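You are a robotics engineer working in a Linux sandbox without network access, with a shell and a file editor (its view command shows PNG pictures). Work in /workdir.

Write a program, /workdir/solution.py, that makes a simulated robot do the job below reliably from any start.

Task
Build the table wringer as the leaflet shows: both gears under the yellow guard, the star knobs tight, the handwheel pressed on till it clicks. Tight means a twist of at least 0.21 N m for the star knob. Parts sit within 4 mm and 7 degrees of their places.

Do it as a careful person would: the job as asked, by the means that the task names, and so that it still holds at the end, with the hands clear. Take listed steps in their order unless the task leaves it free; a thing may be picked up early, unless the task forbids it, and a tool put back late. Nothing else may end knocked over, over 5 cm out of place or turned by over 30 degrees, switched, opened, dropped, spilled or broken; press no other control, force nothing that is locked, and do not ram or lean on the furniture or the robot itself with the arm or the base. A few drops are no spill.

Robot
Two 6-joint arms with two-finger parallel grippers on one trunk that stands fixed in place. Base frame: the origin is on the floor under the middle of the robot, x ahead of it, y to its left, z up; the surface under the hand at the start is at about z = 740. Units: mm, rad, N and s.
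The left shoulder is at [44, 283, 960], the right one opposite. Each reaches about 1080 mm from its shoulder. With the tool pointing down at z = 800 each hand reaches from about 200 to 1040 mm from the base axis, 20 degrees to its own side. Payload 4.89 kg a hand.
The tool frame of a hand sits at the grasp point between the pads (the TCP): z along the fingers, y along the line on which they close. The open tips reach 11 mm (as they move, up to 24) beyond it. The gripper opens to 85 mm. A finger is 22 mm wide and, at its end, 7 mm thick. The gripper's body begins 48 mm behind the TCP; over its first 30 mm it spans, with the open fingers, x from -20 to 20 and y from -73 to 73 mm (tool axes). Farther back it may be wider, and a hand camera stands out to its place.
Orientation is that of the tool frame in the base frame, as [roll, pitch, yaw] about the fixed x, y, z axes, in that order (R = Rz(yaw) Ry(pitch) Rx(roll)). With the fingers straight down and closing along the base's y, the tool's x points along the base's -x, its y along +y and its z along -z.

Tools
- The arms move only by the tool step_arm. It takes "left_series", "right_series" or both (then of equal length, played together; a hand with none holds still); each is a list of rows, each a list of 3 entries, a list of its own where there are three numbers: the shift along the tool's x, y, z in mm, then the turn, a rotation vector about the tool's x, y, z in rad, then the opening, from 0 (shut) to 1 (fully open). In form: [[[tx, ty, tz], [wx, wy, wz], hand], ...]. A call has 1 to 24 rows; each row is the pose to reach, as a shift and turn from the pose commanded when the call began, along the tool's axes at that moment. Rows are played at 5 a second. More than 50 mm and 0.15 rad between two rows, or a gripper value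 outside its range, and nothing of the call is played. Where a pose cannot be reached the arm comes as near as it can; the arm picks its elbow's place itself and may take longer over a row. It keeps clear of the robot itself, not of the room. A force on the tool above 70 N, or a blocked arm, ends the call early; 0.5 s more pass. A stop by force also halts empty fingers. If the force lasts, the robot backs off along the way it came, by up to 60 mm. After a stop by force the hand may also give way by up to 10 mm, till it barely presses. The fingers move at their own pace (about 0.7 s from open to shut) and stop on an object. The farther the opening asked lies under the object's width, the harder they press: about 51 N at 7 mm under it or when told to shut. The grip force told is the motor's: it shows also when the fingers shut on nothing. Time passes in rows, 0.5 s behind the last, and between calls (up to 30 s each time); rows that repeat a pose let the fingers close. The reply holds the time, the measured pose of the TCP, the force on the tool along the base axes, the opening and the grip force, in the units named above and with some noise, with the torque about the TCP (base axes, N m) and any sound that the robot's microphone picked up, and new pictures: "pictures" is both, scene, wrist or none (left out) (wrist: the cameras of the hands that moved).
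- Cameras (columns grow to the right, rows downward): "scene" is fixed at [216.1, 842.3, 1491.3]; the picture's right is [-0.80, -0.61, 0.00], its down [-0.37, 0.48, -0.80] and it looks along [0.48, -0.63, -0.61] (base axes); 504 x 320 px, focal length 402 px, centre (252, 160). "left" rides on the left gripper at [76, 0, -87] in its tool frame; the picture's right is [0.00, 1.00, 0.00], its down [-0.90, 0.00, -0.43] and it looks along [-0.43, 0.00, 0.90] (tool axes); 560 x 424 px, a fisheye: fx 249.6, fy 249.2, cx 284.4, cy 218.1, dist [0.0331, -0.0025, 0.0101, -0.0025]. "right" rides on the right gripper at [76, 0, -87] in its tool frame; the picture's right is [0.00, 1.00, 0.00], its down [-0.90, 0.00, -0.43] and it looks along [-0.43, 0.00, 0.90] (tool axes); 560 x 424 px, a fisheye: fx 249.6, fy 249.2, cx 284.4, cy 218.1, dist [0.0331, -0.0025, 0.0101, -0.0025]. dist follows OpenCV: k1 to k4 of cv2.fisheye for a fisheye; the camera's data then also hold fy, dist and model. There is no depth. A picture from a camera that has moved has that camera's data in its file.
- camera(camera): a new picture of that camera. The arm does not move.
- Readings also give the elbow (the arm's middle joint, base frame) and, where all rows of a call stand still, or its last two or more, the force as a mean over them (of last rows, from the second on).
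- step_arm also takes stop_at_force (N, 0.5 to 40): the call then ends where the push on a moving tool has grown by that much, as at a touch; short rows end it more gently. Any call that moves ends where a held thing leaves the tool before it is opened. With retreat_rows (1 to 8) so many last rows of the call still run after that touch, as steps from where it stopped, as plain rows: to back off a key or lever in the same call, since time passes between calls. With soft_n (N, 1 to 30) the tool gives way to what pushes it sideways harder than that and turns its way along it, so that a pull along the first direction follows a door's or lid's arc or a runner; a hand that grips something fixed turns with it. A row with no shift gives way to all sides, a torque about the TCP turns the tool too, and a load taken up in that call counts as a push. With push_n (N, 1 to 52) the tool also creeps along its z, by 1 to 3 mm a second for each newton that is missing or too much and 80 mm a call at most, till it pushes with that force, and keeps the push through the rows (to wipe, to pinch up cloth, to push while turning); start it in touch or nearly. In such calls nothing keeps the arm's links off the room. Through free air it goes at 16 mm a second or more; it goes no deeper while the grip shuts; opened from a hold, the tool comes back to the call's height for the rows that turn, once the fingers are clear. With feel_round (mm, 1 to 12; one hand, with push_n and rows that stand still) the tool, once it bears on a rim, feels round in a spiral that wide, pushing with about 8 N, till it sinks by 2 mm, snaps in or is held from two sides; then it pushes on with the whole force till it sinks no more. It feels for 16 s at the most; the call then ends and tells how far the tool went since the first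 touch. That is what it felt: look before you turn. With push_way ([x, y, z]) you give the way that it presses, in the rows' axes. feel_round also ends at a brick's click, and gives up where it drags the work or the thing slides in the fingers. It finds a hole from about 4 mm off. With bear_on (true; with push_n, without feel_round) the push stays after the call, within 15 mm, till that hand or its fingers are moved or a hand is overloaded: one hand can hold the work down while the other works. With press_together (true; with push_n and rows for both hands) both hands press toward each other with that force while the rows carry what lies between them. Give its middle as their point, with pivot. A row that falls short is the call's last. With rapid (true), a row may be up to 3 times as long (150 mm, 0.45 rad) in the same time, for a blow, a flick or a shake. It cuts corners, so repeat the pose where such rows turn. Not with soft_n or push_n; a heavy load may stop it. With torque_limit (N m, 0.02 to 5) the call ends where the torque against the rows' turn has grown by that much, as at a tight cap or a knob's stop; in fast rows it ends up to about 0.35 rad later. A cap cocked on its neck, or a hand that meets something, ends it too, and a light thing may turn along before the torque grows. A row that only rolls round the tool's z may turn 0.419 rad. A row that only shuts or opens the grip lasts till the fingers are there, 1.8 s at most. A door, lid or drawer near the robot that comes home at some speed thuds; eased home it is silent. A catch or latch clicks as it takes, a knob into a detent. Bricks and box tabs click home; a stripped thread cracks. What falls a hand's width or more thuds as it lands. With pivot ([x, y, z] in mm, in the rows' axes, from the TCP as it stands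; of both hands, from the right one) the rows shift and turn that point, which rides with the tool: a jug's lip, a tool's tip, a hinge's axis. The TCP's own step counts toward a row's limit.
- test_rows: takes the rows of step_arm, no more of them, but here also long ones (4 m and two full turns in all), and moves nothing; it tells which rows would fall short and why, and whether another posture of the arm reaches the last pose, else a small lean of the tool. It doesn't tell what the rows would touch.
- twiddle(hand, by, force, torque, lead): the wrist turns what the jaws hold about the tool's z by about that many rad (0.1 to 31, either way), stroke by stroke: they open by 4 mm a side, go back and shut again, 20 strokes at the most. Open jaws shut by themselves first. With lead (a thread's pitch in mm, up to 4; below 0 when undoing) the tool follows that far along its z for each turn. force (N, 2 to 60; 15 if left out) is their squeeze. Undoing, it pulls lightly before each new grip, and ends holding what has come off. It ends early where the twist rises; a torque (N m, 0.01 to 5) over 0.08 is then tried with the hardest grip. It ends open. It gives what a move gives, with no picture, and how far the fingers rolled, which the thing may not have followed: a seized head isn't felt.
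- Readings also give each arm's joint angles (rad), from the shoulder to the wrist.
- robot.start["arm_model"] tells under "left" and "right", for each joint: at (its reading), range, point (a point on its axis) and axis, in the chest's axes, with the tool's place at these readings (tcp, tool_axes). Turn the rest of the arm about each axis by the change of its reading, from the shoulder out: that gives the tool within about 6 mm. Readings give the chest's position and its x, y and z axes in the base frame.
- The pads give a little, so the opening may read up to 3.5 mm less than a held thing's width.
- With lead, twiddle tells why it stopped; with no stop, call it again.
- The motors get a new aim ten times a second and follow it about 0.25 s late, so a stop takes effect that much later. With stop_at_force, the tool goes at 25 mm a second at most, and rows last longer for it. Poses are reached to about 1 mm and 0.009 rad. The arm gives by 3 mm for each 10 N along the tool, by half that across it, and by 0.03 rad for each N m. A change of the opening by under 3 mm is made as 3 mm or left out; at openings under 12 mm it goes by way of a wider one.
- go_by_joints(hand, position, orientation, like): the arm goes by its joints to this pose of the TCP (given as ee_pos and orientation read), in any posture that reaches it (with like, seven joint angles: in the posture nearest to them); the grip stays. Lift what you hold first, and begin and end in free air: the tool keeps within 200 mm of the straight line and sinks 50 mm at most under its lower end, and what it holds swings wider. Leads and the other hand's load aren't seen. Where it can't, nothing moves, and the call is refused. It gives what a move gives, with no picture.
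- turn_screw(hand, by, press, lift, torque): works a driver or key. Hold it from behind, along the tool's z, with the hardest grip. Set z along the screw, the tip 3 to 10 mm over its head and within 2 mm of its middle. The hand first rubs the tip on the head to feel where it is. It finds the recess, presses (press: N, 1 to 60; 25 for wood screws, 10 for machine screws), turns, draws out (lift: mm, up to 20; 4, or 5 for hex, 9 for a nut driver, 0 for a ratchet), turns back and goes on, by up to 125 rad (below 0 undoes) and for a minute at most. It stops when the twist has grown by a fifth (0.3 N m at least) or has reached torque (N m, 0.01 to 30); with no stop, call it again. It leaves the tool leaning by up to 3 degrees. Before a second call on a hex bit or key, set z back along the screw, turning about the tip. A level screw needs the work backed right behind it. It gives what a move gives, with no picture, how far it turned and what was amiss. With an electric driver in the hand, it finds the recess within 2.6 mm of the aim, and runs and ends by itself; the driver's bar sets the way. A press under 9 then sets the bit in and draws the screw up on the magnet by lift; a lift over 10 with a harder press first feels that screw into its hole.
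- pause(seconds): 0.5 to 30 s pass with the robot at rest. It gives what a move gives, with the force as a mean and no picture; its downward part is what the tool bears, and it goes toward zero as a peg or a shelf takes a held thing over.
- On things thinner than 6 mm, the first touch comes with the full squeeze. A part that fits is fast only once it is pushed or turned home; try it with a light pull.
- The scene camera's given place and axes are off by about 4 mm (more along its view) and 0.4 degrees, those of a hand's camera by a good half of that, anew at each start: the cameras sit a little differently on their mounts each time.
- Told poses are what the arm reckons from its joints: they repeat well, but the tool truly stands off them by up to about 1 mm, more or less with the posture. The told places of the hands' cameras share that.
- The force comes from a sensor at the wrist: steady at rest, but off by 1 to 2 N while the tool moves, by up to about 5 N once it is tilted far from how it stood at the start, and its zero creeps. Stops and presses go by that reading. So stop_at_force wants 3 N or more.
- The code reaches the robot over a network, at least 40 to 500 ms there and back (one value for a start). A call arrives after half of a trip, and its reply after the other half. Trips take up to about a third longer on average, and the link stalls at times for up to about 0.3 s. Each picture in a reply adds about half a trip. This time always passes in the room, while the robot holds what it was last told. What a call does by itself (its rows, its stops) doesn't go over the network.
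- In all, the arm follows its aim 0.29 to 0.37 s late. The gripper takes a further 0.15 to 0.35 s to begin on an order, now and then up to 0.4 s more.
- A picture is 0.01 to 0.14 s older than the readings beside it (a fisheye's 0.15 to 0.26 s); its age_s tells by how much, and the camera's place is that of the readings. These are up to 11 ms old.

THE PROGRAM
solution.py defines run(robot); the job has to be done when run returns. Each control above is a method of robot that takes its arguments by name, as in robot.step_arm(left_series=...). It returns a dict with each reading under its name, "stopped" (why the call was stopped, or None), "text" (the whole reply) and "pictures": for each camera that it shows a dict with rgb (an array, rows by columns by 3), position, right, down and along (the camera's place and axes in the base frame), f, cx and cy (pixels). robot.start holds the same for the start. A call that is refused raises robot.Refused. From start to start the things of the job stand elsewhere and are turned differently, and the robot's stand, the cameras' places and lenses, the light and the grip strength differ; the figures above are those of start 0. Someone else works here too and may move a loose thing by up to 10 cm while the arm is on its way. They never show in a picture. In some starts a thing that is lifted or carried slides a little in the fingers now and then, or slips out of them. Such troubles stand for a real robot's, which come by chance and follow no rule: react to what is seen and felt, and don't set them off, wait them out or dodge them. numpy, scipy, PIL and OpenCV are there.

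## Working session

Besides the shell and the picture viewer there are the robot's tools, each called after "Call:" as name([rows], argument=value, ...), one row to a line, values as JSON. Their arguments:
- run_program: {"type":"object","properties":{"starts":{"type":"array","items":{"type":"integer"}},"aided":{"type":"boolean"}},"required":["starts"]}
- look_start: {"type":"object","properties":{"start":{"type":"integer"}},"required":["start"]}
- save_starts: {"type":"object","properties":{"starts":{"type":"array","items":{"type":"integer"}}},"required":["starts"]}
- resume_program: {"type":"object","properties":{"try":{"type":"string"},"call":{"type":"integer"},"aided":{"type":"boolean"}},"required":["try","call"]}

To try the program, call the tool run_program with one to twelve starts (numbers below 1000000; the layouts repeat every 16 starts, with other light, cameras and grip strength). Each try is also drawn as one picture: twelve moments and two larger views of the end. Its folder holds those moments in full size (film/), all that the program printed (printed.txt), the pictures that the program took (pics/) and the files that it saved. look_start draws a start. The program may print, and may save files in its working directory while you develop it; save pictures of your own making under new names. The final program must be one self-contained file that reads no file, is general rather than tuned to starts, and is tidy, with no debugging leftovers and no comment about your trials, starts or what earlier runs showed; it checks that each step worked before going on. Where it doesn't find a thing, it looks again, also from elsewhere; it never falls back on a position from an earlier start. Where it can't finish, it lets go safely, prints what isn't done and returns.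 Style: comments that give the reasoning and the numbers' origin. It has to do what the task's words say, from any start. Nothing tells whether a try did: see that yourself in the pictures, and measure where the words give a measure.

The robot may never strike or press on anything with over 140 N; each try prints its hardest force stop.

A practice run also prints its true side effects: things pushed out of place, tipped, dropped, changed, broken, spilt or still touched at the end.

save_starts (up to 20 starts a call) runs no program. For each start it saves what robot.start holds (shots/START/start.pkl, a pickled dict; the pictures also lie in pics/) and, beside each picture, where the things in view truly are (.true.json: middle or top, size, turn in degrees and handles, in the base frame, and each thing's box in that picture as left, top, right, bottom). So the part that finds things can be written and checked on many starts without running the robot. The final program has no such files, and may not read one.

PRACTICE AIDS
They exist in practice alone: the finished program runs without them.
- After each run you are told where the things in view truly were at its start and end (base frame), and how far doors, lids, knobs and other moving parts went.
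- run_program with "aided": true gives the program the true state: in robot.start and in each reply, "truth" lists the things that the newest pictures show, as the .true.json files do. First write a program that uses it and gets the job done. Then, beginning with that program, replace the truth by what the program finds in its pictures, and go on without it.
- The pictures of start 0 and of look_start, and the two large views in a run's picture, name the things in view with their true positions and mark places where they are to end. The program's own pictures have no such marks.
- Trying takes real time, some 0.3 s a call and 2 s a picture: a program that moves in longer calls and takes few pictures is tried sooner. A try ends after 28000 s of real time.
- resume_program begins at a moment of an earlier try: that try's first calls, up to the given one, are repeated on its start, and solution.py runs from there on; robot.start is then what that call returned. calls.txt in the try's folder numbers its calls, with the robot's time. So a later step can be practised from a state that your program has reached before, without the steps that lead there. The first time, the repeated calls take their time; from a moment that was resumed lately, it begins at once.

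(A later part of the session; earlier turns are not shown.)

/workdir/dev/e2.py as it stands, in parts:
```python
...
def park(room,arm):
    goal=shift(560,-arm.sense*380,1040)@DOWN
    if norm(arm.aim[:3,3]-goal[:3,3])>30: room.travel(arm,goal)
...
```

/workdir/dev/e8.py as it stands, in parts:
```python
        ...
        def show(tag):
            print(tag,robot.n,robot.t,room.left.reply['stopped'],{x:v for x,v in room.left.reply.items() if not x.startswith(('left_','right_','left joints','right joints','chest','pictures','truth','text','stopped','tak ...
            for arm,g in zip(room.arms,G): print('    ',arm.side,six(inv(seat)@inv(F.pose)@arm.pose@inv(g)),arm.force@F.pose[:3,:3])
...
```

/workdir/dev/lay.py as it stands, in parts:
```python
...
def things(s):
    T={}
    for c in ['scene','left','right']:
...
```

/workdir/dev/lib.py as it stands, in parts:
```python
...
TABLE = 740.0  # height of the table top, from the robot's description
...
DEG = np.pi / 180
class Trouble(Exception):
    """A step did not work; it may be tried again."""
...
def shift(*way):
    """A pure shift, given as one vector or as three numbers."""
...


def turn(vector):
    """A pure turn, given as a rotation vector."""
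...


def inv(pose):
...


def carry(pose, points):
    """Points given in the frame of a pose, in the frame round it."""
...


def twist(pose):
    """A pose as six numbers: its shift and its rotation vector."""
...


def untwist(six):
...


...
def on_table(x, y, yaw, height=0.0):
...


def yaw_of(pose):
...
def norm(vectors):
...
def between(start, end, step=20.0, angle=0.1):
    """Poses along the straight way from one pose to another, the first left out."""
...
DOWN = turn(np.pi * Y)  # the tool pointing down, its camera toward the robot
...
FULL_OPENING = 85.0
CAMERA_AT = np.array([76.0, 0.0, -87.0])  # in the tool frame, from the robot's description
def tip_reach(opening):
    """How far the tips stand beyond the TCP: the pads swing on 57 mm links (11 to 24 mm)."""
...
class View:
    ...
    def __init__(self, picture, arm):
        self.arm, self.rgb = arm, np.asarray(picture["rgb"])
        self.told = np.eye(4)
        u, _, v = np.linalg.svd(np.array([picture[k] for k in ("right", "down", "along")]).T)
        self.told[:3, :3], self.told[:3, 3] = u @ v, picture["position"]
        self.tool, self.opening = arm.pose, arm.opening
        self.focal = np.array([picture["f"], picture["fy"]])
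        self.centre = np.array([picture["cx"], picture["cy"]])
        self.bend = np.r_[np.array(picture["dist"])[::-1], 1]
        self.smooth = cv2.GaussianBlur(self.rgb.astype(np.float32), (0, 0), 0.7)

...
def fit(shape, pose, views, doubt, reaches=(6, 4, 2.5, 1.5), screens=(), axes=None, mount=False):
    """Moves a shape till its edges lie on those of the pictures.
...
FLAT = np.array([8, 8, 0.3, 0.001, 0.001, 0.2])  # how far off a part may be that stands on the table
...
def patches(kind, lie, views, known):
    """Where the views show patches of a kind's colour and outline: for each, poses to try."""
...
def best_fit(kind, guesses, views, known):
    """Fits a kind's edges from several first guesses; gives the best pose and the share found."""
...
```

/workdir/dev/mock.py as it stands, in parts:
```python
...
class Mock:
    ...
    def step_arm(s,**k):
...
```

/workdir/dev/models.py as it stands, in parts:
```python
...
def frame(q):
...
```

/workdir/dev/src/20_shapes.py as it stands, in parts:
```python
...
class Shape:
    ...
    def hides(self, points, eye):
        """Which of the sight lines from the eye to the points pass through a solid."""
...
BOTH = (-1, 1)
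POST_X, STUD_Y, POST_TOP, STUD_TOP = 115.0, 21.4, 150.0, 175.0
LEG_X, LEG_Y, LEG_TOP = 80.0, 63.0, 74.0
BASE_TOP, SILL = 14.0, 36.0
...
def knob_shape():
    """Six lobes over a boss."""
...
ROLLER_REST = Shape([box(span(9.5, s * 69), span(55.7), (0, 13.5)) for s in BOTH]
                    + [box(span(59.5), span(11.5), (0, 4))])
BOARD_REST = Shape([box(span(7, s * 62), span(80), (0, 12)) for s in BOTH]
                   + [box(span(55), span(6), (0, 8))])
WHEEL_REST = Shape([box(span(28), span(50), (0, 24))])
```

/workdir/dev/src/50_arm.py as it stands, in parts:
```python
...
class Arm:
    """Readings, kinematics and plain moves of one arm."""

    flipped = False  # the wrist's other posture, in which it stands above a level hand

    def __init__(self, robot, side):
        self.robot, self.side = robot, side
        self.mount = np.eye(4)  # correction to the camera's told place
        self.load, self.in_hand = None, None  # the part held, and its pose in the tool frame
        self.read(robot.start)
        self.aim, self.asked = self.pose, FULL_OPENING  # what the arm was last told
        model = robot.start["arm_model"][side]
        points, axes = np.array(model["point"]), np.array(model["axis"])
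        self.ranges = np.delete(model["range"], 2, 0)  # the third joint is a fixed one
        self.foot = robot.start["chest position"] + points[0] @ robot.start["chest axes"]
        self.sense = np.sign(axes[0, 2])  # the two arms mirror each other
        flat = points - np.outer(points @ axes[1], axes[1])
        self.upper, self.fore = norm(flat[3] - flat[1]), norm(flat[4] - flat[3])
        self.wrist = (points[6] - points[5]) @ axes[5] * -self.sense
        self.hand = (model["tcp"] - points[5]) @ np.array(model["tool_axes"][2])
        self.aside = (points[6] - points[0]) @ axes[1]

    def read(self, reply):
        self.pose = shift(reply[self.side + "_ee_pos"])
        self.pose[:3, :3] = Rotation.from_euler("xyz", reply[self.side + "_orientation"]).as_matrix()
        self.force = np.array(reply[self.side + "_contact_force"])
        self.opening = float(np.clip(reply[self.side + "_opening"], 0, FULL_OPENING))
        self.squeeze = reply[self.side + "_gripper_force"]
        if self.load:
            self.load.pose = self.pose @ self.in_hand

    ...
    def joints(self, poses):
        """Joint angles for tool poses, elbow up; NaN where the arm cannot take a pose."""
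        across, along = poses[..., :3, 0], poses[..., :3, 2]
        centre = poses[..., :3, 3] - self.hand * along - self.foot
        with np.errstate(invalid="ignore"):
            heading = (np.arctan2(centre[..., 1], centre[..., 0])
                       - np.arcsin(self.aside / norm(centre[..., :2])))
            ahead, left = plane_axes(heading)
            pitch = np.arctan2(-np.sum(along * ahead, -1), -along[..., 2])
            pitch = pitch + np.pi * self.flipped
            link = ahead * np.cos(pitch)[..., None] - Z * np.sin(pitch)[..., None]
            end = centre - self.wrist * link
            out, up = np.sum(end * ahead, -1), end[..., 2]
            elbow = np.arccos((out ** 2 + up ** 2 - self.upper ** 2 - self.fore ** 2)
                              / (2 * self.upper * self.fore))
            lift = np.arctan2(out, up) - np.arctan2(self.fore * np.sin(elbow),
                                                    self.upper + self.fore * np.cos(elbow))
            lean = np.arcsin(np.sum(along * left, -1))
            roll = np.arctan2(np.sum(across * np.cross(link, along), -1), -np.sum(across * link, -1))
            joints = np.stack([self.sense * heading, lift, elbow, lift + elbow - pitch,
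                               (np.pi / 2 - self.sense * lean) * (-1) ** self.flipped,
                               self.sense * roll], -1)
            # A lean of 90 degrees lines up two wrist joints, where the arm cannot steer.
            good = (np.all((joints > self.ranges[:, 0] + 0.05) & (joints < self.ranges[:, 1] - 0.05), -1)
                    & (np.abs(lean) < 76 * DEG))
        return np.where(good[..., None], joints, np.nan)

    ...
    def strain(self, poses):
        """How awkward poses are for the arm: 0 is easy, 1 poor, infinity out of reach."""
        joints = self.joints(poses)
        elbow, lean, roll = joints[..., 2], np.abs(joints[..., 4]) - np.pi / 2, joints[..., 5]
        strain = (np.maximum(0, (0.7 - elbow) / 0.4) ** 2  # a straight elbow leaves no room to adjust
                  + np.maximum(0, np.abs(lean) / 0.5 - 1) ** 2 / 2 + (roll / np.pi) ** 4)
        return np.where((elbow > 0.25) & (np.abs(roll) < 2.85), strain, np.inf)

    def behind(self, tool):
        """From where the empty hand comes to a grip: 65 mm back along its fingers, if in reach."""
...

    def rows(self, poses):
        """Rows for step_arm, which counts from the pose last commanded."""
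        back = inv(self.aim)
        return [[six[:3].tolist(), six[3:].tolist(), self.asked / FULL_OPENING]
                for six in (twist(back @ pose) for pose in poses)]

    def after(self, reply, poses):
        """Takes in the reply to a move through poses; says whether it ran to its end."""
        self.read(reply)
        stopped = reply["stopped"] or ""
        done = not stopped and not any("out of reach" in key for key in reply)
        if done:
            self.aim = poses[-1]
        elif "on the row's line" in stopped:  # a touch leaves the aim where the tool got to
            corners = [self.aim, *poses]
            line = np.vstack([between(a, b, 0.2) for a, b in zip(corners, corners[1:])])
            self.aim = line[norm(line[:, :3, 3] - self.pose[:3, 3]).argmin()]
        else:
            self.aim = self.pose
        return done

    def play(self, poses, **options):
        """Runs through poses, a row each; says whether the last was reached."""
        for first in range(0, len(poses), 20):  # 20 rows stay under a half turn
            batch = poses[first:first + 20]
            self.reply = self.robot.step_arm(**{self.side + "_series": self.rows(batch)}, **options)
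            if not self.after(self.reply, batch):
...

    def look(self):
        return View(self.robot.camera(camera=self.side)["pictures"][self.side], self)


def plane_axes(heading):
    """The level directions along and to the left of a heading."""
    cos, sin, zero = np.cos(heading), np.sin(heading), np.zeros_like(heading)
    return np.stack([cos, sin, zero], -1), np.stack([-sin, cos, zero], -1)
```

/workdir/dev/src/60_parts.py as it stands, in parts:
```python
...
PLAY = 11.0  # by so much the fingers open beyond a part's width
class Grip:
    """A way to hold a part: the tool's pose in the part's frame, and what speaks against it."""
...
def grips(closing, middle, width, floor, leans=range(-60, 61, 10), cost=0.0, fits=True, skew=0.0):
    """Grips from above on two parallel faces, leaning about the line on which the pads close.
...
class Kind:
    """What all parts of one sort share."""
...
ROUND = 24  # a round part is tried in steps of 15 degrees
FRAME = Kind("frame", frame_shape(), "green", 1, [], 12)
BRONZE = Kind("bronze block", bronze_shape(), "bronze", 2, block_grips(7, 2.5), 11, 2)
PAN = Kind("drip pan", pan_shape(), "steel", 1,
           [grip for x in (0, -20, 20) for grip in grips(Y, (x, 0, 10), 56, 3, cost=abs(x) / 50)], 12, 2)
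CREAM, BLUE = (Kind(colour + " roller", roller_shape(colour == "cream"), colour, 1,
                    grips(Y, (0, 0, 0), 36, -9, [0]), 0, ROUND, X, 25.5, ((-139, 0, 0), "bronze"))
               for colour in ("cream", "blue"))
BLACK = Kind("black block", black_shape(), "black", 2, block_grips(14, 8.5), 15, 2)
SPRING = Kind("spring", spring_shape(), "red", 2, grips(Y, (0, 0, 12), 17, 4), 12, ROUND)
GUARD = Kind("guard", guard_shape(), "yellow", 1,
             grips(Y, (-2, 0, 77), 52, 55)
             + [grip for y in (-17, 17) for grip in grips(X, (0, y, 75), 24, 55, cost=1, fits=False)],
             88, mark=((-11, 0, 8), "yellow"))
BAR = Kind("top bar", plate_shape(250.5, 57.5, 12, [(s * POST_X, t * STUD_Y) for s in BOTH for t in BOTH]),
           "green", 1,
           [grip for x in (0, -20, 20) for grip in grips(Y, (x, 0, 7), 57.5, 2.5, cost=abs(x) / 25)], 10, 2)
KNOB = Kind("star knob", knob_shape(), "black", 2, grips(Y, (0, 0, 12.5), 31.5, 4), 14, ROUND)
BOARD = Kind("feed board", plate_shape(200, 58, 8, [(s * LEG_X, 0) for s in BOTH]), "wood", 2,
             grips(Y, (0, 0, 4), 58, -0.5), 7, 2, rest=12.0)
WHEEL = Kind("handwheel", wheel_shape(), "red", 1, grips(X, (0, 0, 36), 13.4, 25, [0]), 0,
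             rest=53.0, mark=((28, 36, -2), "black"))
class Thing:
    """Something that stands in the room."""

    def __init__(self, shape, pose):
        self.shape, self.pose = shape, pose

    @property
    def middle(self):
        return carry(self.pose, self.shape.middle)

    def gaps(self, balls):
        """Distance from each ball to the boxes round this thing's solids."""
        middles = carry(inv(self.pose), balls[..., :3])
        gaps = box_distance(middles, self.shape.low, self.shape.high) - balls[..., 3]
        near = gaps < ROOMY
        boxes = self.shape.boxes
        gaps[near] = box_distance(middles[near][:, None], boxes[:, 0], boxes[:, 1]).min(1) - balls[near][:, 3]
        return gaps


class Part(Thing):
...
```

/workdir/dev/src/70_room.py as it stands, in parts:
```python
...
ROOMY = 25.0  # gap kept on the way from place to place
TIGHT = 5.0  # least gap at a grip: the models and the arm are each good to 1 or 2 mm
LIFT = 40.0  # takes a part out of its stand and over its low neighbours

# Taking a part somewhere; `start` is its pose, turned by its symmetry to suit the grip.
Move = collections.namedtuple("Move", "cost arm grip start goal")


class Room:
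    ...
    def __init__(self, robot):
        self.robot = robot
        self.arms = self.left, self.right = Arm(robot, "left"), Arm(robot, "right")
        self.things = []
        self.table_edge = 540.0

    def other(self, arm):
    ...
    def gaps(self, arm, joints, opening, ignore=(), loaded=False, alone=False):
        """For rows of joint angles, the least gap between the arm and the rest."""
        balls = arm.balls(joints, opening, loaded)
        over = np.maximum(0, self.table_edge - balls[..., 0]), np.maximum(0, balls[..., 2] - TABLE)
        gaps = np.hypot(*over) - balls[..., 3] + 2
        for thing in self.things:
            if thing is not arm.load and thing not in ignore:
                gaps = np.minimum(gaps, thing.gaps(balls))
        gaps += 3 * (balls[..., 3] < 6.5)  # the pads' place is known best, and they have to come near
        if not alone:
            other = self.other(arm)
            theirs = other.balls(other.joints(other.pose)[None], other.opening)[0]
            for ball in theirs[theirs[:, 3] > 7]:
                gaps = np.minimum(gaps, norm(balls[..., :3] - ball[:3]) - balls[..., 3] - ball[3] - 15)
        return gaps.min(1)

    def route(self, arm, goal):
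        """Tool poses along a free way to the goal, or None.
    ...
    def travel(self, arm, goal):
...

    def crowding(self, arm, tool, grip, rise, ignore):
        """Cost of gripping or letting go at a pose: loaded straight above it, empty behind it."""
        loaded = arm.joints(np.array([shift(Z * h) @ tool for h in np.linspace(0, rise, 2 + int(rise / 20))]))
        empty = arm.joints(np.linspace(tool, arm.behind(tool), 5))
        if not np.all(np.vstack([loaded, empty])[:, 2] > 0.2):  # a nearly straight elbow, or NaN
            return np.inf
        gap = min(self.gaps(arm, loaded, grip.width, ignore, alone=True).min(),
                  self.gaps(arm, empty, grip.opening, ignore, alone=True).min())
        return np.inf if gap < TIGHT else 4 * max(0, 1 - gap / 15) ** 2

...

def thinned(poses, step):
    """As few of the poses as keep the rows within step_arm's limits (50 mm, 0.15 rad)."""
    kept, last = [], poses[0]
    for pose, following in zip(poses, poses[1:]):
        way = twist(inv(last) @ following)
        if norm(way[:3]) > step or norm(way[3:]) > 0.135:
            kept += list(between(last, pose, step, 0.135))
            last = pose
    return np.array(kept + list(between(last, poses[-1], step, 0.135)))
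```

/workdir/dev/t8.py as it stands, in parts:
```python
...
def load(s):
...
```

```bash
cd /workdir/dev; python - <<'E'
p='src/50_arm.py'; s=open(p).read()
s=s.replace('''    flipped = False  # the wrist's other posture, in which it stands above a level hand

''','')
s=s.replace("            pitch = pitch + np.pi * self.flipped\n","")
s=s.replace('''                               (np.pi / 2 - self.sense * lean) * (-1) ** self.flipped,
                               self.sense * roll], -1)''','''                               np.pi / 2 - self.sense * lean, self.sense * roll], -1)''')
s=s.replace("np.abs(joints[..., 4]) - np.pi / 2","joints[..., 4] - np.pi / 2")
s=s.replace('''        self.read(robot.start)
        self.aim, self.asked = self.pose, FULL_OPENING  # what the arm was last told
''','''        self.asked = FULL_OPENING  # the opening that goes with every row
        self.read(robot.start)
''')
s=s.replace('''    def read(self, reply):
''','''    def read(self, reply):
        self.reply = reply
''')
s=s.replace('''        self.opening = float(''','''        self.moment = np.array(reply[self.side + "_moment"])
        self.opening = float(''')
a=s.index('    def rows(self'); b=s.index('    def look(self')
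s=s[:a]+'''    def rows(self, poses):
        """Rows for step_arm.  Counting them from the measured pose makes up for the arm's sag."""
        back = inv(self.pose)
        return [[six[:3].tolist(), six[3:].tolist(), self.asked / FULL_OPENING]
                for six in (twist(back @ pose) for pose in poses)]

    def play(self, poses, **options):
        """Runs through poses, a row each; says whether the last was reached."""
        return play_together([self], [poses], **options)

    def line(self, pose, step=20.0, **options):
        return self.play(between(self.pose, pose, step), **options)

    def push(self, way, force, rows=5, **options):
        """Presses along a direction in the room, following whatever gives."""
        self.play([self.pose] * rows, push_n=force, push_way=(way @ self.pose[:3, :3]).tolist(), **options)

    def grip(self, opening):
        self.asked = float(np.clip(opening, 0, FULL_OPENING))
        self.play([self.pose])

    def holds(self):
        """Whether something keeps the fingers from the opening asked."""
        return self.opening > self.asked + 2.5 and self.squeeze > 10

'''+s[b:]
s=s.replace('''def plane_axes(''','''def play_together(arms, ways, **options):
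    """Runs arms through equally many poses each; says whether the last was reached."""
    for first in range(0, len(ways[0]), 20):  # 20 rows stay under a half turn
        series = {arm.side + "_series": arm.rows(way[first:first + 20]) for arm, way in zip(arms, ways)}
        reply = arms[0].robot.step_arm(**series, **options)
        for arm in arms:
            arm.read(reply)
        if reply["stopped"] or any("out of reach" in key for key in reply):
            return False
    return True


def plane_axes(''')
open(p,'w').write(s)

p='src/60_parts.py'; s=open(p).read()
s=s.replace('''KNOB = Kind("star knob", knob_shape(), "black", 2, grips(Y, (0, 0, 12.5), 31.5, 4), 14, ROUND)''',
'''KNOB = Kind("star knob", knob_shape(), "black", 2,  # the less the hand leans, the truer it feels the twist
            [grip for lean in range(-30, 31, 10) for grip in grips(Y, (0, 0, 12.5), 31.5, 4, [lean], abs(lean) / 20)]
            + grips(Y, (0, 0, 12.5), 31.5, 4, fits=False), 14, ROUND)''')
s=s.replace('''    def gaps(self, balls):''','''    @property
    def balls(self):
        return np.c_[carry(self.pose, self.shape.balls[:, :3]), self.shape.balls[:, 3]]

    def gaps(self, balls):''')
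open(p,'w').write(s)

p='src/70_room.py'; s=open(p).read()
s=s.replace('''# Taking a part somewhere; `start` is its pose, turned by its symmetry to suit the grip.
Move = collections.namedtuple("Move", "cost arm grip start goal")
''','''# Taking a part somewhere: `tool` is the tool's pose in the part's frame, `goal` the part's new pose.
Move = collections.namedtuple("Move", "cost part arm grip tool goal")


def way_through(*offsets):
    """The shifts, some 20 mm apart, along straight lines from a place through offsets from it."""
    corners = [np.eye(4)] + [shift(offset) for offset in offsets]
    return np.vstack([corners[:1]] + [between(a, b) for a, b in zip(corners, corners[1:])])


UP = way_through(LIFT * Z)
''')
s=s.replace("        self.table_edge = 540.0\n","")
s=s.replace('''        over = np.maximum(0, self.table_edge - balls[..., 0]), np.maximum(0, balls[..., 2] - TABLE)
        gaps = np.hypot(*over) - balls[..., 3] + 2
''','''        gaps = balls[..., 2] - balls[..., 3] - TABLE + 2
''')
s=s.replace("arm.aim","arm.pose")
a=s.index('    def crowding('); b=s.index('def thinned')
s=s[:a]+'''    def park(self, arm):
        """High up at its own side an arm is out of the other's way."""
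        goal = shift(560, -arm.sense * 380, TABLE + 300) @ DOWN
        if norm(arm.pose[:3, 3] - goal[:3, 3]) > 30:
            self.travel(arm, goal)

    def crowding(self, arm, tool, grip, way, ignore):
        """Cost of gripping or letting go at a pose: loaded along a way from it, empty behind it."""
        loaded, empty = arm.joints(way @ tool), arm.joints(np.linspace(tool, arm.behind(tool), 5))
        if not np.all(np.vstack([loaded, empty])[:, 2] > 0.2):  # a nearly straight elbow, or NaN
            return np.inf
        gap = min(self.gaps(arm, loaded, grip.width, ignore, alone=True).min(),
                  self.gaps(arm, empty, grip.opening, ignore, alone=True).min())
        return np.inf if gap < TIGHT else 4 * max(0, 1 - gap / 15) ** 2

    def access(self, arm, part, grip, poses, prices, way, limit=np.inf):
        """Of several poses of a part, the one that suits a grip best: its cost and the pose."""
        tools = poses @ grip.pose
        costs = effort(arm, way[:, None] @ tools) + prices
        best = np.inf, None
        for i in np.argsort(costs)[:30]:  # gaps take long to work out, so the likeliest first
            if costs[i] >= min(best[0], limit):
                break
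            cost = costs[i] + self.crowding(arm, tools[i], grip, way, [part])
            if cost < best[0]:
                best = cost, poses[i]
        return best

    def choose(self, parts, goals, prices, way, fitting=True):
        """The best Move that takes one of the parts to one of the goals in one grip, or None."""
        best = None
        holds = sorted((grip for grip in parts[0].kind.holds if grip.fits or not fitting),
                       key=lambda grip: grip.cost)
        for grip, arm, part in itertools.product(holds, self.arms, parts):
            limit = (best.cost if best else np.inf) - grip.cost
            held = part.pose @ turn(grip.skew * Z)
            taking, start = self.access(arm, part, grip, held @ part.kind.copies, 0, UP, limit)
            if taking < limit:
                leaving, goal = self.access(arm, part, grip, goals, prices, way, limit - taking)
                if taking + leaving < limit:
                    best = Move(grip.cost + taking + leaving, part, arm, grip,
                                inv(part.pose) @ start @ grip.pose, goal @ inv(start) @ held)
        return best

    def free_spots(self, part, keep_out=()):
        """Poses on the table where a part has room round it, and a price for how little."""
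        # The table is known to go as far toward the robot as things were found on it.
        spots = np.array([on_table(x, y, yaw) for x in np.arange(self.near_edge + 20, 940, 35)
                          for y in np.arange(-480, 481, 40) for yaw in np.arange(12) * 30 * DEG])
        own = part.shape.balls[part.shape.balls[:, 2] < 20]
        middles = own[:, :3] @ spots[:, :3, :3].transpose(0, 2, 1) + spots[:, None, :3, 3]
        balls = np.dstack([middles, np.broadcast_to(own[:, 3] + 15, middles.shape[:2])])
        gaps = np.where(middles[..., 0].min(1) > self.near_edge, ROOMY, 0)
        for thing in [*self.things, *keep_out]:
            if thing is not part:
                gaps = np.minimum(gaps, thing.gaps(balls).min(1))
        prices = np.maximum(0, 1 - gaps / ROOMY) + norm(spots[:, :3, 3] - part.pose[:3, 3]) / 500
        return spots[gaps > 0], prices[gaps > 0]

    def stopover(self, part, goals, prices, way):
        """A Move to a place on the table from where some arm can take the part to a goal."""
        spots, spot_prices = self.free_spots(part)
        onward = np.full(len(spots), np.inf)
        for arm, grip in itertools.product(self.arms, part.kind.holds):
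            if grip.fits and grip.cost < onward.min(initial=np.inf) + 2:
                leaving, _ = self.access(arm, part, grip, goals, prices, way)
                onward = np.minimum(onward, grip.cost + leaving + effort(arm, spots[None] @ grip.pose))
        return self.choose([part], spots, onward + spot_prices, UP, fitting=False)


def effort(arm, tools):
    """How hard it is for an arm to pass through tool poses (first index); upright is easiest."""
    strain = arm.strain(tools)
    return (strain.mean(0) + strain.max(0)) / 2 + (1 + tools[0, ..., 2, 2]) / 2


'''+s[b:]
s=s.replace("        self.things = []\n","        self.things = []\n        self.near_edge = np.inf  # least x at which something was found on the table\n")
open(p,'w').write(s)
E
cat > src/75_bench.py <<'E'


# ---------------------------------------------------------------- knowing what stands where

# Share of a part's edges that the pictures show.  On the right part it is 0.5 to 0.95,
# on clutter up to 0.45, on the bare table under 0.15.
SURE, LIKELY, PRESENT = 0.55, 0.45, 0.3
# Places (x, y to the arm's own side) from which the cameras see the whole table: first and second try.
LOOKOUTS = ([(830, 480), (790, 170)], [(640, 560), (660, 300), (850, 320), (680, 40)])
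# Large parts of a telling colour first: what they take up is left out when the others are sought.
SEARCH_ORDER = (BLUE, CREAM, BOARD, WHEEL, BAR, GUARD, SPRING, BRONZE, BLACK, KNOB, PAN)


class Bench(Room):
    """Looks for the parts and keeps their poses up to date."""

    def __init__(self, robot):
        super().__init__(robot)
        self.frame = self.rest = None  # the wringer's frame and the rollers' rest

    def loose(self, kind=None):
        return [thing for thing in self.things if isinstance(thing, Part) and thing.seat is None
                and thing is not self.frame and kind in (None, thing.kind)]

    def besides(self, part):
        return [thing for thing in self.things if thing is not part]

    def place_frame(self, pose):
        self.frame.pose = pose
        for thing in self.things:
            if isinstance(thing, Part) and thing.seat is not None:
                thing.pose = pose @ thing.seat

    def views_from(self, arm, poses):
        """Pictures from those of the tool poses that the empty hand can get to."""
        self.park(self.other(arm))
        arm.asked = FULL_OPENING  # open fingers leave the middle of the picture free
        views = []
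        for pose in poses:
            if arm.strain(pose) < np.inf and self.route(arm, pose) is not None:
                self.travel(arm, pose)
                views.append(arm.look())
        return views

    def overview(self, places):
        return [view for arm in self.arms for view in self.views_from(
            arm, [shift(x, -arm.sense * y, TABLE + 290) @ DOWN for x, y in places])]

    def look_closer(self, point):
        """Two pictures of a point from nearby and from different sides."""
        sight = norm(np.array([-0.26, 0, 0.97])) ** -1 * np.array([-0.26, 0, 0.97])  # clear of the fingers
        options = []
        for arm, far, lean, side in itertools.product(
                self.arms, (230, 290, 360), (-15, 0, 20, 40), (-70, -35, 0, 35, 70)):
            pose = (shift(point) @ turn(side * DEG * Z) @ turn(-lean * DEG * Y) @ DOWN
                    @ shift(-CAMERA_AT - far * sight))
            eye, cost = carry(pose, CAMERA_AT), arm.strain(pose) + far / 100 + abs(side) / 200
            # Parts not yet found may stand anywhere; but for the frame none is over 100 mm high.
            if (cost < np.inf and pose[2, 3] > TABLE + 135
                    and self.gaps(arm, arm.joints(pose)[None], FULL_OPENING, alone=True)[0] > ROOMY):
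                hidden = any(thing.shape.hides(carry(inv(thing.pose), point[None]),
                                               carry(inv(thing.pose), eye))[0] for thing in self.things)
                options.append((cost + 3 * hidden, arm, pose, eye))
        views = []
        for _, arm, pose, eye in sorted(options, key=lambda option: option[0]):
            if len(views) < 2 and all(norm(eye - view.eye) > 90 for view in views):
                views += self.views_from(arm, [pose])
        return views

    def find(self, kind, views):
        """The pose of one more part of a kind.  Further pictures that it takes are added to `views`."""
        inspected, lookouts = [], [LOOKOUTS[1]]
        for _ in range(8):
            fits = [best_fit(kind, guesses, views, self.things)
                    for guesses in patches(kind, shift(kind.rest * Z), views, self.things)]
            doubtful = []
            for pose, found in sorted(fits, key=lambda result: -result[1]):
                middle = carry(pose, kind.shape.middle)
                seen_close = any(norm(middle - point) < 40 for point in inspected)
                if found >= (LIKELY if seen_close and not doubtful else SURE):
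                    return pose
                if found >= PRESENT and not seen_close:
                    doubtful.append(middle)
            if doubtful:
                inspected.append(doubtful[0])
                views += self.look_closer(doubtful[0])
            elif lookouts:
                views += self.overview(lookouts.pop())
            else:
                break
        raise Trouble(f"no {kind.name} was found")

    def calibrate(self, arm):
        """Finds how the camera sits on the hand, from pictures of the frame with the hand turned."""
        side, (x, y, _) = -arm.sense, self.frame.middle
        place = shift(min(x - 50, 810), y + side * 140, TABLE + 225)
        views = self.views_from(arm, [
            place @ turn(-lean * DEG * Y) @ turn(-side * tilt * DEG * X) @ DOWN @ turn(side * roll * DEG * Z)
            for lean, tilt, roll in [(15, 0, -150), (15, 0, -70), (15, 0, 0), (15, 0, 80), (35, 0, 0), (10, 30, 60)]])
        pose, found = fit(FRAME.shape, self.frame.pose, views, FLAT, (8, 6, 4, 3))
        if len(views) >= 3:
            pose, found = fit(FRAME.shape, pose, views, [3, 3, 0.1, 0.001, 0.001, 0.02],
                              (4, 3, 2, 2, 1.5, 1.5), mount=True)
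        if found < PRESENT:
            arm.mount = np.eye(4)
            raise Trouble("the frame is not where it was seen")
        self.frame.pose = pose
        return views

    def survey(self):
        """Finds the frame, all parts and, under them, their stands."""
        self.things = []
        views = self.overview(LOOKOUTS[0])
        self.frame = Part(FRAME, self.find(FRAME, views))
        self.things.append(self.frame)
        for arm in self.right, self.left:
            views += self.calibrate(arm)
        for kind in SEARCH_ORDER:
            for _ in range(kind.count):
                self.things.append(Part(kind, self.find(kind, views)))
            if kind is CREAM:
                self.rest = stand(ROLLER_REST, self.things[-2:])
                self.things.append(self.rest)
            elif kind in (BOARD, WHEEL):
                self.things.append(stand(BOARD_REST if kind is BOARD else WHEEL_REST, self.loose(kind)))
        self.near_edge = min(thing.balls[:, 0].min() for thing in self.things)

    def recheck(self):
        """Looks over the table again, and seeks whatever is no longer where it was."""
        views = self.overview(LOOKOUTS[0])
        lost = []
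        for part in [self.frame] + self.loose():
            pose, found = best_fit(part.kind, [part.pose], views, self.besides(part))
            if found >= LIKELY:
                part.pose = pose
            else:
                lost.append(part)
        self.things = [thing for thing in self.things if thing not in lost]
        try:
            while lost:
                lost[0].pose = self.find(lost[0].kind, views)
                self.things.append(lost.pop(0))
        finally:
            self.things += lost
            self.place_frame(self.frame.pose)

    def sight_frame(self, views, doubt=2.0):
        """Measures the frame anew.  Seen from where the hand works, the arm's own errors drop out."""
        pose, found = fit(FRAME.shape, self.frame.pose, views, [doubt, doubt, 0.7, 0.001, 0.001, doubt / 200],
                          (2.5 * doubt, 5, 3, 2, 1.5), self.besides(self.frame))
        if found < PRESENT:
            raise Trouble("the frame is not where it was")
        self.place_frame(pose)

    def sight_load(self, arm, view):
        """Measures how the part sits between the pads; it may have slid or swung along them."""
        part, pads = arm.load, arm.pose @ shift(12 * Z)
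        still = fit(part.shape, part.pose, [view], [1, 0.3, 1, 0.003, 0.02, 0.005], (5, 3, 2, 1.5), axes=pads)
        slid = max((fit(part.shape, pads @ shift(x, 0, z) @ inv(pads) @ part.pose, [view],
                        [3, 0.3, 3, 0.003, 0.1, 0.005], (9, 6, 4, 3, 2, 1.5), axes=pads)
                    for x in (-5, 0, 5) for z in (-3, 0, 5)), key=lambda result: result[1])
        part.pose, found = slid if slid[1] > still[1] + 0.08 else still
        arm.in_hand = inv(arm.pose) @ part.pose
        if found < PRESENT:
            raise Trouble(f"the {part.kind.name} does not sit in the hand as it should")


def stand(shape, parts):
    """The stand on which parts were laid out: midway under them, and turned like them."""
    x, y, _ = np.mean([part.pose[:3, 3] for part in parts], 0)
    return Thing(shape, on_table(x, y, yaw_of(parts[0].pose)))
E
cat > src/80_handling.py <<'E'


# ---------------------------------------------------------------- taking and leaving parts

class Hands(Bench):
    """Takes parts up and puts them down."""

    def take(self, move):
        """Grips a part, after a last look at it, and lifts it."""
        arm, part, grip = move.arm, move.part, move.grip
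        self.park(self.other(arm))
        arm.asked = min(FULL_OPENING, grip.opening)
        self.travel(arm, arm.behind(part.pose @ move.tool))
        pose, found = fit(part.shape, part.pose, [arm.look()], [3, 3, 0.3, 0.001, 0.001, 0.05],
                          (8, 6, 4, 3, 2, 1.5), self.besides(part))
        if found < PRESENT or norm(pose[:3, 3] - part.pose[:3, 3]) > 8:
            raise Trouble(f"the {part.kind.name} is not where it was")
        part.pose, tool = pose, pose @ move.tool
        arm.line(tool @ shift(-25 * Z))
        arm.line(tool, stop_at_force=10)
        if norm(arm.pose[:3, 3] - tool[:3, 3]) > 4:
            arm.line(arm.behind(tool))
            raise Trouble(f"the fingers met something at the {part.kind.name}")
        arm.grip(grip.width - 8)  # that far under the width they press with their whole force
        if not arm.holds() or abs(arm.opening - grip.width) > 5:
            arm.grip(grip.opening)
            arm.line(arm.behind(tool))
            raise Trouble(f"the fingers missed the {part.kind.name}")
        # The pads centre and align the part; only the tool's error along them stays.
        error = twist(inv(tool) @ arm.pose) * [1, 0, 1, 0, 1, 0]
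        arm.load, arm.in_hand = part, inv(tool @ untwist(error)) @ pose @ turn(grip.skew * Z)
        if not arm.line(shift(LIFT * Z) @ arm.pose) or not arm.holds():
            raise Trouble(f"the {part.kind.name} did not come up with the hand")

    def let_go(self, arm):
        arm.load = None
        arm.grip(arm.opening + PLAY + 1)
        arm.line(arm.behind(arm.pose))

    def set_down(self, arm, goal):
        """Puts what an arm holds on the table or on a stand."""
        part = arm.load
        self.travel(arm, shift(LIFT * Z) @ goal @ inv(arm.in_hand))
        self.sight_load(arm, arm.look())
        self.lower(arm, goal)
        if abs(part.pose[2, 3] - goal[2, 3]) > 6:
            arm.line(shift(LIFT * Z) @ arm.pose)
            raise Trouble(f"the {part.kind.name} met something as it was put down")
        self.let_go(arm)
        part.pose = on_table(*part.pose[:2, 3], yaw_of(goal), goal[2, 3] - TABLE)

    def lower(self, arm, goal):
        tool = goal @ inv(arm.in_hand)
        arm.line(shift(12 * Z) @ tool)
        arm.line(shift(-4 * Z) @ tool, 5, stop_at_force=5)

    def fetch(self, kind, goals, prices, way):
        """Takes a loose part in a grip that suits one of the goals, by way of the table if need be."""
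        parts = self.loose(kind)
        for _ in range(3):
            move = self.choose(parts, goals, prices, way)
            if move:
                self.take(move)
                return move
            moves = [move for move in (self.stopover(part, goals, prices, way) for part in parts) if move]
            if not moves:
                break
            move = min(moves, key=lambda move: move.cost)
            self.take(move)
            self.set_down(move.arm, move.goal)
        raise Trouble(f"no grip brings a {kind.name} to its place")

    def free_hands(self):
        """After a mishap: puts down what is still held, and gets both arms out of the way."""
        for arm in sorted(self.arms, key=lambda arm: arm.pose[2, 3], reverse=True):
            if arm.load and arm.holds():
                part = arm.load
                spots, prices = self.free_spots(part)
                grip = Grip(inv(arm.in_hand), arm.opening, 0, False, 0)
                _, goal = self.access(arm, part, grip, spots, prices, UP)
                self.travel(arm, shift(LIFT * Z) @ goal @ inv(arm.in_hand))
                self.lower(arm, goal)
                self.let_go(arm)
                part.pose = goal
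            arm.load = None
            self.park(arm)
E
cat > src/85_build.py <<'E'


# ---------------------------------------------------------------- the job

# A part that is lowered into the frame: its seat there, from how high over that it comes, from
# how far in front it comes to that height, and how far it may slide down its slot by itself.
Step = collections.namedtuple("Step", "kind seat rise door drops", defaults=(0, (0,)))
STEPS = ([Step(BRONZE, shift(s * POST_X, 0, SILL), 130, drops=(0, 3, 20, 35, 50, 66)) for s in BOTH]
         + [Step(PAN, shift(0, 0, BASE_TOP), 90, 120),  # in over the legs, between the posts
            Step(CREAM, shift(0, 0, 65), 135), Step(BLUE, shift(0, 0, 101), 100)]
         + [Step(BLACK, shift(s * POST_X, 0, 109), 75, drops=(0, 3, 5)) for s in BOTH]
         + [Step(SPRING, shift(s * POST_X, 0, 129), 55) for s in BOTH]
         + [Step(GUARD, shift(-141, 0, 38), 105),
            Step(BAR, shift(0, 0, POST_TOP), 40, 70)])  # from in front, since it hides the studs
KNOB_STEPS = [Step(KNOB, shift(s * POST_X, -s * STUD_Y, 162), 30) for s in BOTH]
WHEEL_SEAT = shift(148.2, 0, 65)

STROKE = 120 * DEG  # of the hand round a stud
PITCH, THREAD = 1.0, 6.4  # the knob goes down 1 mm a turn, and so far in all
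TWIST = 0.33  # N m; 0.21 is asked for, and the wrist's reading is good to about 0.05
OVER_KNOBS = 205.0  # height at which a board passes over the frame


def pinch(end, far):
    """The pose, in a board's frame, of a hand whose shut fingertips press on one of its ends.

    A hand that grips a board has no room beside the rollers.  Leaning outward, these pass
    the posts; for the far board they also lean toward the robot, for reach.
    """
    out, back, aside = (50 * DEG, 12 * DEG, 8) if far else (45 * DEG, 0, 0)
    along = np.array([-end * np.sin(out), 0, -np.cos(out)])
    pose = shift(-along * tip_reach(0) - 7 * np.array([-end * np.cos(out), 0, np.sin(out)]))
    pose[:3, :3] = np.c_[-Y, np.cross(along, -Y), along]
    return shift(end * 100, aside, 4.5) @ turn(back * X) @ pose


def poke(point, end):
    """Poses of a hand whose shut fingertips press along the frame's x on a point at one end."""
    tip = shift(-10, 0, -tip_reach(0))  # leaning, it is their upper edge that touches
    return np.array([shift(point) @ turn((1 - end) * np.pi / 2 * Z) @ turn(roll * DEG * X)
                     @ turn((180 + 58) * DEG * Y) @ tip for roll in (0, -20, 20, -40, 40)])


def square(frame):
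    """A frame's pose, or that turned half round: with +x to the robot's right and +y away from it."""
    return frame if frame[1, 0] < 0 else frame @ turn(np.pi * Z)


class Builder(Hands):
    """The steps of the leaflet."""

    # ---- the frame

    def awkwardness(self, frames):
        """For poses of the frame, how hard the steps at the edge of the arms' reach would be."""
        upright = inv(self.frame.pose) @ square(self.frame.pose)
        needs = [[(shift(step.rise * Z) @ step.seat @ step.kind.copies @ grip.pose, grip.cost)
                  for grip in step.kind.holds if grip.fits]
                 for step in STEPS + KNOB_STEPS if step.kind in (PAN, BLUE, GUARD, BAR, KNOB)]
        needs += [[((upright @ shift(0, LEG_Y, OVER_KNOBS) @ pinch(end, True))[None], 0)] for end in BOTH]
        return sum(np.min([effort(arm, frames[None, :, None] @ tools).min(1) + cost
                           for tools, cost in need for arm in self.arms], 0) for need in needs)

    def station(self):
        """Where the frame is best built up, and the loose parts that are in the way of that."""
        now = self.frame.pose
        straight = yaw_of(now) - yaw_of(square(now)) - np.pi / 2
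        poses = np.array([now] + [on_table(x, y, yaw) for x in np.arange(760, 960, 10)
                                  for y in np.arange(-150, 200, 25) for yaw in (straight, yaw_of(now))])
        costs = self.awkwardness(poses) + norm(poses[:, :3, 3] - now[:3, 3]) / 300
        costs[1:] += 1  # for the trouble of moving it at all
        others, best = self.besides(self.frame), (np.inf, now, [])
        gaps_now = np.array([self.frame.gaps(thing.balls).min() for thing in others])
        movable = np.array([thing in self.loose() and not thing.kind.rest for thing in others])
        for i in np.argsort(costs):
            if costs[i] >= best[0]:
                break
            swept = [Thing(FRAME.shape, pose) for pose in between(now, poses[i], 30)]
            gaps = np.array([min(frame.gaps(thing.balls).min() for frame in swept) for thing in others])
            met = gaps < np.minimum(gaps_now - 1, np.where(movable, 15, 5))
            if np.all(movable[met]) and costs[i] + 0.7 * met.sum() < best[0]:
                best = costs[i] + 0.7 * met.sum(), poses[i], [t for t, hit in zip(others, met) if hit]
        return best[1:]

    def leg_grip(self, arm, frames):
        """The tool's best pose, in the frame, for holding the near leg on an arm's side while it moves."""
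        end = arm.sense
        upright = inv(self.frame.pose) @ square(self.frame.pose)
        options = []
        # Each of these clears the frame and the other hand, since it comes from outside.
        for lean, side in itertools.product((15, 30, 45), (20, 40)):
            tool = (upright @ shift(end * LEG_X, -LEG_Y, 58) @ turn((90 + end * side) * DEG * Z)
                    @ turn(-lean * DEG * Y) @ DOWN @ shift(-12 * Z))
            tools = np.vstack([frames @ tool, frames[[0, -1]] @ tool @ shift(-50 * Z)])
            if effort(arm, tools) < np.inf:
                gap = self.gaps(arm, arm.joints(tools), 40, [self.frame], alone=True).min()
                options.append((effort(arm, tools) + max(0, 1 - gap / 15) * 4 + (gap < TIGHT) * 100, tool))
        cost, tool = min(options, key=lambda option: option[0], default=(np.inf, None))
        if cost >= 100:
            raise Trouble("the hands cannot get at the frame's legs")
        return tool

    def bring_frame(self):
        """Slides the bare frame, by its two near legs, to where all its seats are within reach."""
        goal, in_the_way = self.station()
        if norm(twist(inv(goal) @ self.frame.pose)) < 0.01:
            return
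        for part in in_the_way:
            swept = [Thing(FRAME.shape, pose) for pose in between(self.frame.pose, goal, 30)]
            move = self.choose([part], *self.free_spots(part, swept), UP, fitting=False)
            if not move:
                raise Trouble(f"a {part.kind.name} is in the frame's way")
            self.take(move)
            self.set_down(move.arm, move.goal)
        frames = np.vstack([[self.frame.pose], between(self.frame.pose, goal, 30)])
        holds = [self.leg_grip(arm, frames) for arm in self.arms]
        for arm, hold in zip(self.arms, holds):
            arm.asked = 35
            self.travel(arm, self.frame.pose @ hold @ shift(-50 * Z))
        self.sight_frame([arm.look() for arm in self.arms], 3)

        def move_hands(poses, **options):
            return play_together(self.arms, [poses @ hold for hold in holds], **options)

        def back_off():
            for arm in self.arms:
                arm.asked = 35
            play_together(self.arms, [arm.pose @ way_through(-50 * Z)[[0, 0, 0, 0, 1, 2, 3]] for arm in self.arms])

        start = self.frame.pose
        reached = play_together(self.arms, [start @ hold @ way_through(-50 * Z)[-2::-1] for hold in holds],
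                                stop_at_force=12)
        if reached:
            for arm in self.arms:
                arm.asked = 0
            move_hands(start[None])
        if reached and all(arm.holds() for arm in self.arms):
            reached = move_hands(between(start, goal, 10, 0.03))
            self.place_frame(goal)
        else:
            reached = False
        back_off()
        if not reached:
            raise Trouble("the frame did not slide along")
        self.sight_frame([arm.look() for arm in self.arms], 5)

    # ---- parts that go in from above

    def way_in(self, step):
        front = -square(self.frame.pose)[:3, 1]
        return way_through(step.rise * Z, step.rise * Z + step.door * front)

    def bring_over(self, arm, place, offset):
        """Carries a part to an offset from its place in the frame, and measures both there."""
        self.travel(arm, shift(offset) @ self.frame.pose @ place @ inv(arm.in_hand))
        view = arm.look()
        self.sight_load(arm, view)
        self.sight_frame([view])

    def slide_in(self, arm, place, offset, slack, force=10):
        """Moves a part from an offset straight to its place; says whether it got within the slack."""
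        goal, way = self.frame.pose @ place, -offset / norm(offset)
        tool = goal @ inv(arm.in_hand)

        def to_go():
            return (goal[:3, 3] - arm.load.pose[:3, 3]) @ way

        arm.line(shift(offset) @ tool)
        arm.line(shift(offset + 6 * way) @ tool)  # after a short move the tool stands truest
        arm.line(shift(1.5 * way) @ tool, 10, stop_at_force=force)
        for _ in range(4):  # it bears on a rim or rubs: feel for the way in, then go on straight
            before = to_go()
            if before < slack or not arm.holds():
                break
            arm.push(way, 8, 2, feel_round=4)
            if to_go() > before - 1.5:
                break
            if to_go() > slack:
                arm.line(shift((to_go() + 1.5) * way) @ arm.pose, 10, stop_at_force=force)
        if not arm.holds():
            raise Trouble(f"the {arm.load.kind.name} slipped out of the hand")
        if to_go() < slack:
            return True
        arm.line(shift(-way * (norm(offset) - to_go())) @ arm.pose, 10)
        return False

    def enter(self, arm, place, offset, door=0 * Z, slack=2.5):
        """Brings a held part to its place in the frame, measuring anew whenever it does not go in."""
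        for _ in range(3):
            self.bring_over(arm, place, offset + door)
            if self.slide_in(arm, place, offset, slack):
                return
            arm.line(shift(door) @ arm.pose)
        raise Trouble(f"the {arm.load.kind.name} does not go in")

    def check_seat(self, part, seat, views):
        """Sees that a part which was let go sits on its seat, and counts it as built in."""
        part.seat = seat
        self.place_frame(self.frame.pose)
        pose, found = fit(part.shape, part.pose, views, [2, 2, 2, 0.01, 0.01, 0.01], (5, 3, 2, 1.5),
                          self.besides(part))

    def insert(self, step):
        kind, way = step.kind, self.way_in(step)
        goals = np.array([shift(drop * Z) @ self.frame.pose @ step.seat @ copy
                          for drop in step.drops for copy in kind.copies])
        prices = np.repeat(step.drops, len(kind.copies)) / 40
        move = self.fetch(kind, goals, prices, way_through(*(way[[-1], :3, 3] * Z), way[-1, :3, 3]))
        place = inv(self.frame.pose) @ move.goal
        drop = place[2, 3] - step.seat[2, 3]
        self.enter(move.arm, place, (step.rise - drop) * Z, way[-1, :3, 3] * [1, 1, 0])
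        self.let_go(move.arm)
        self.check_seat(move.part, shift(-drop * Z) @ place, [move.arm.look()])
E
```

```text
(no output)
```

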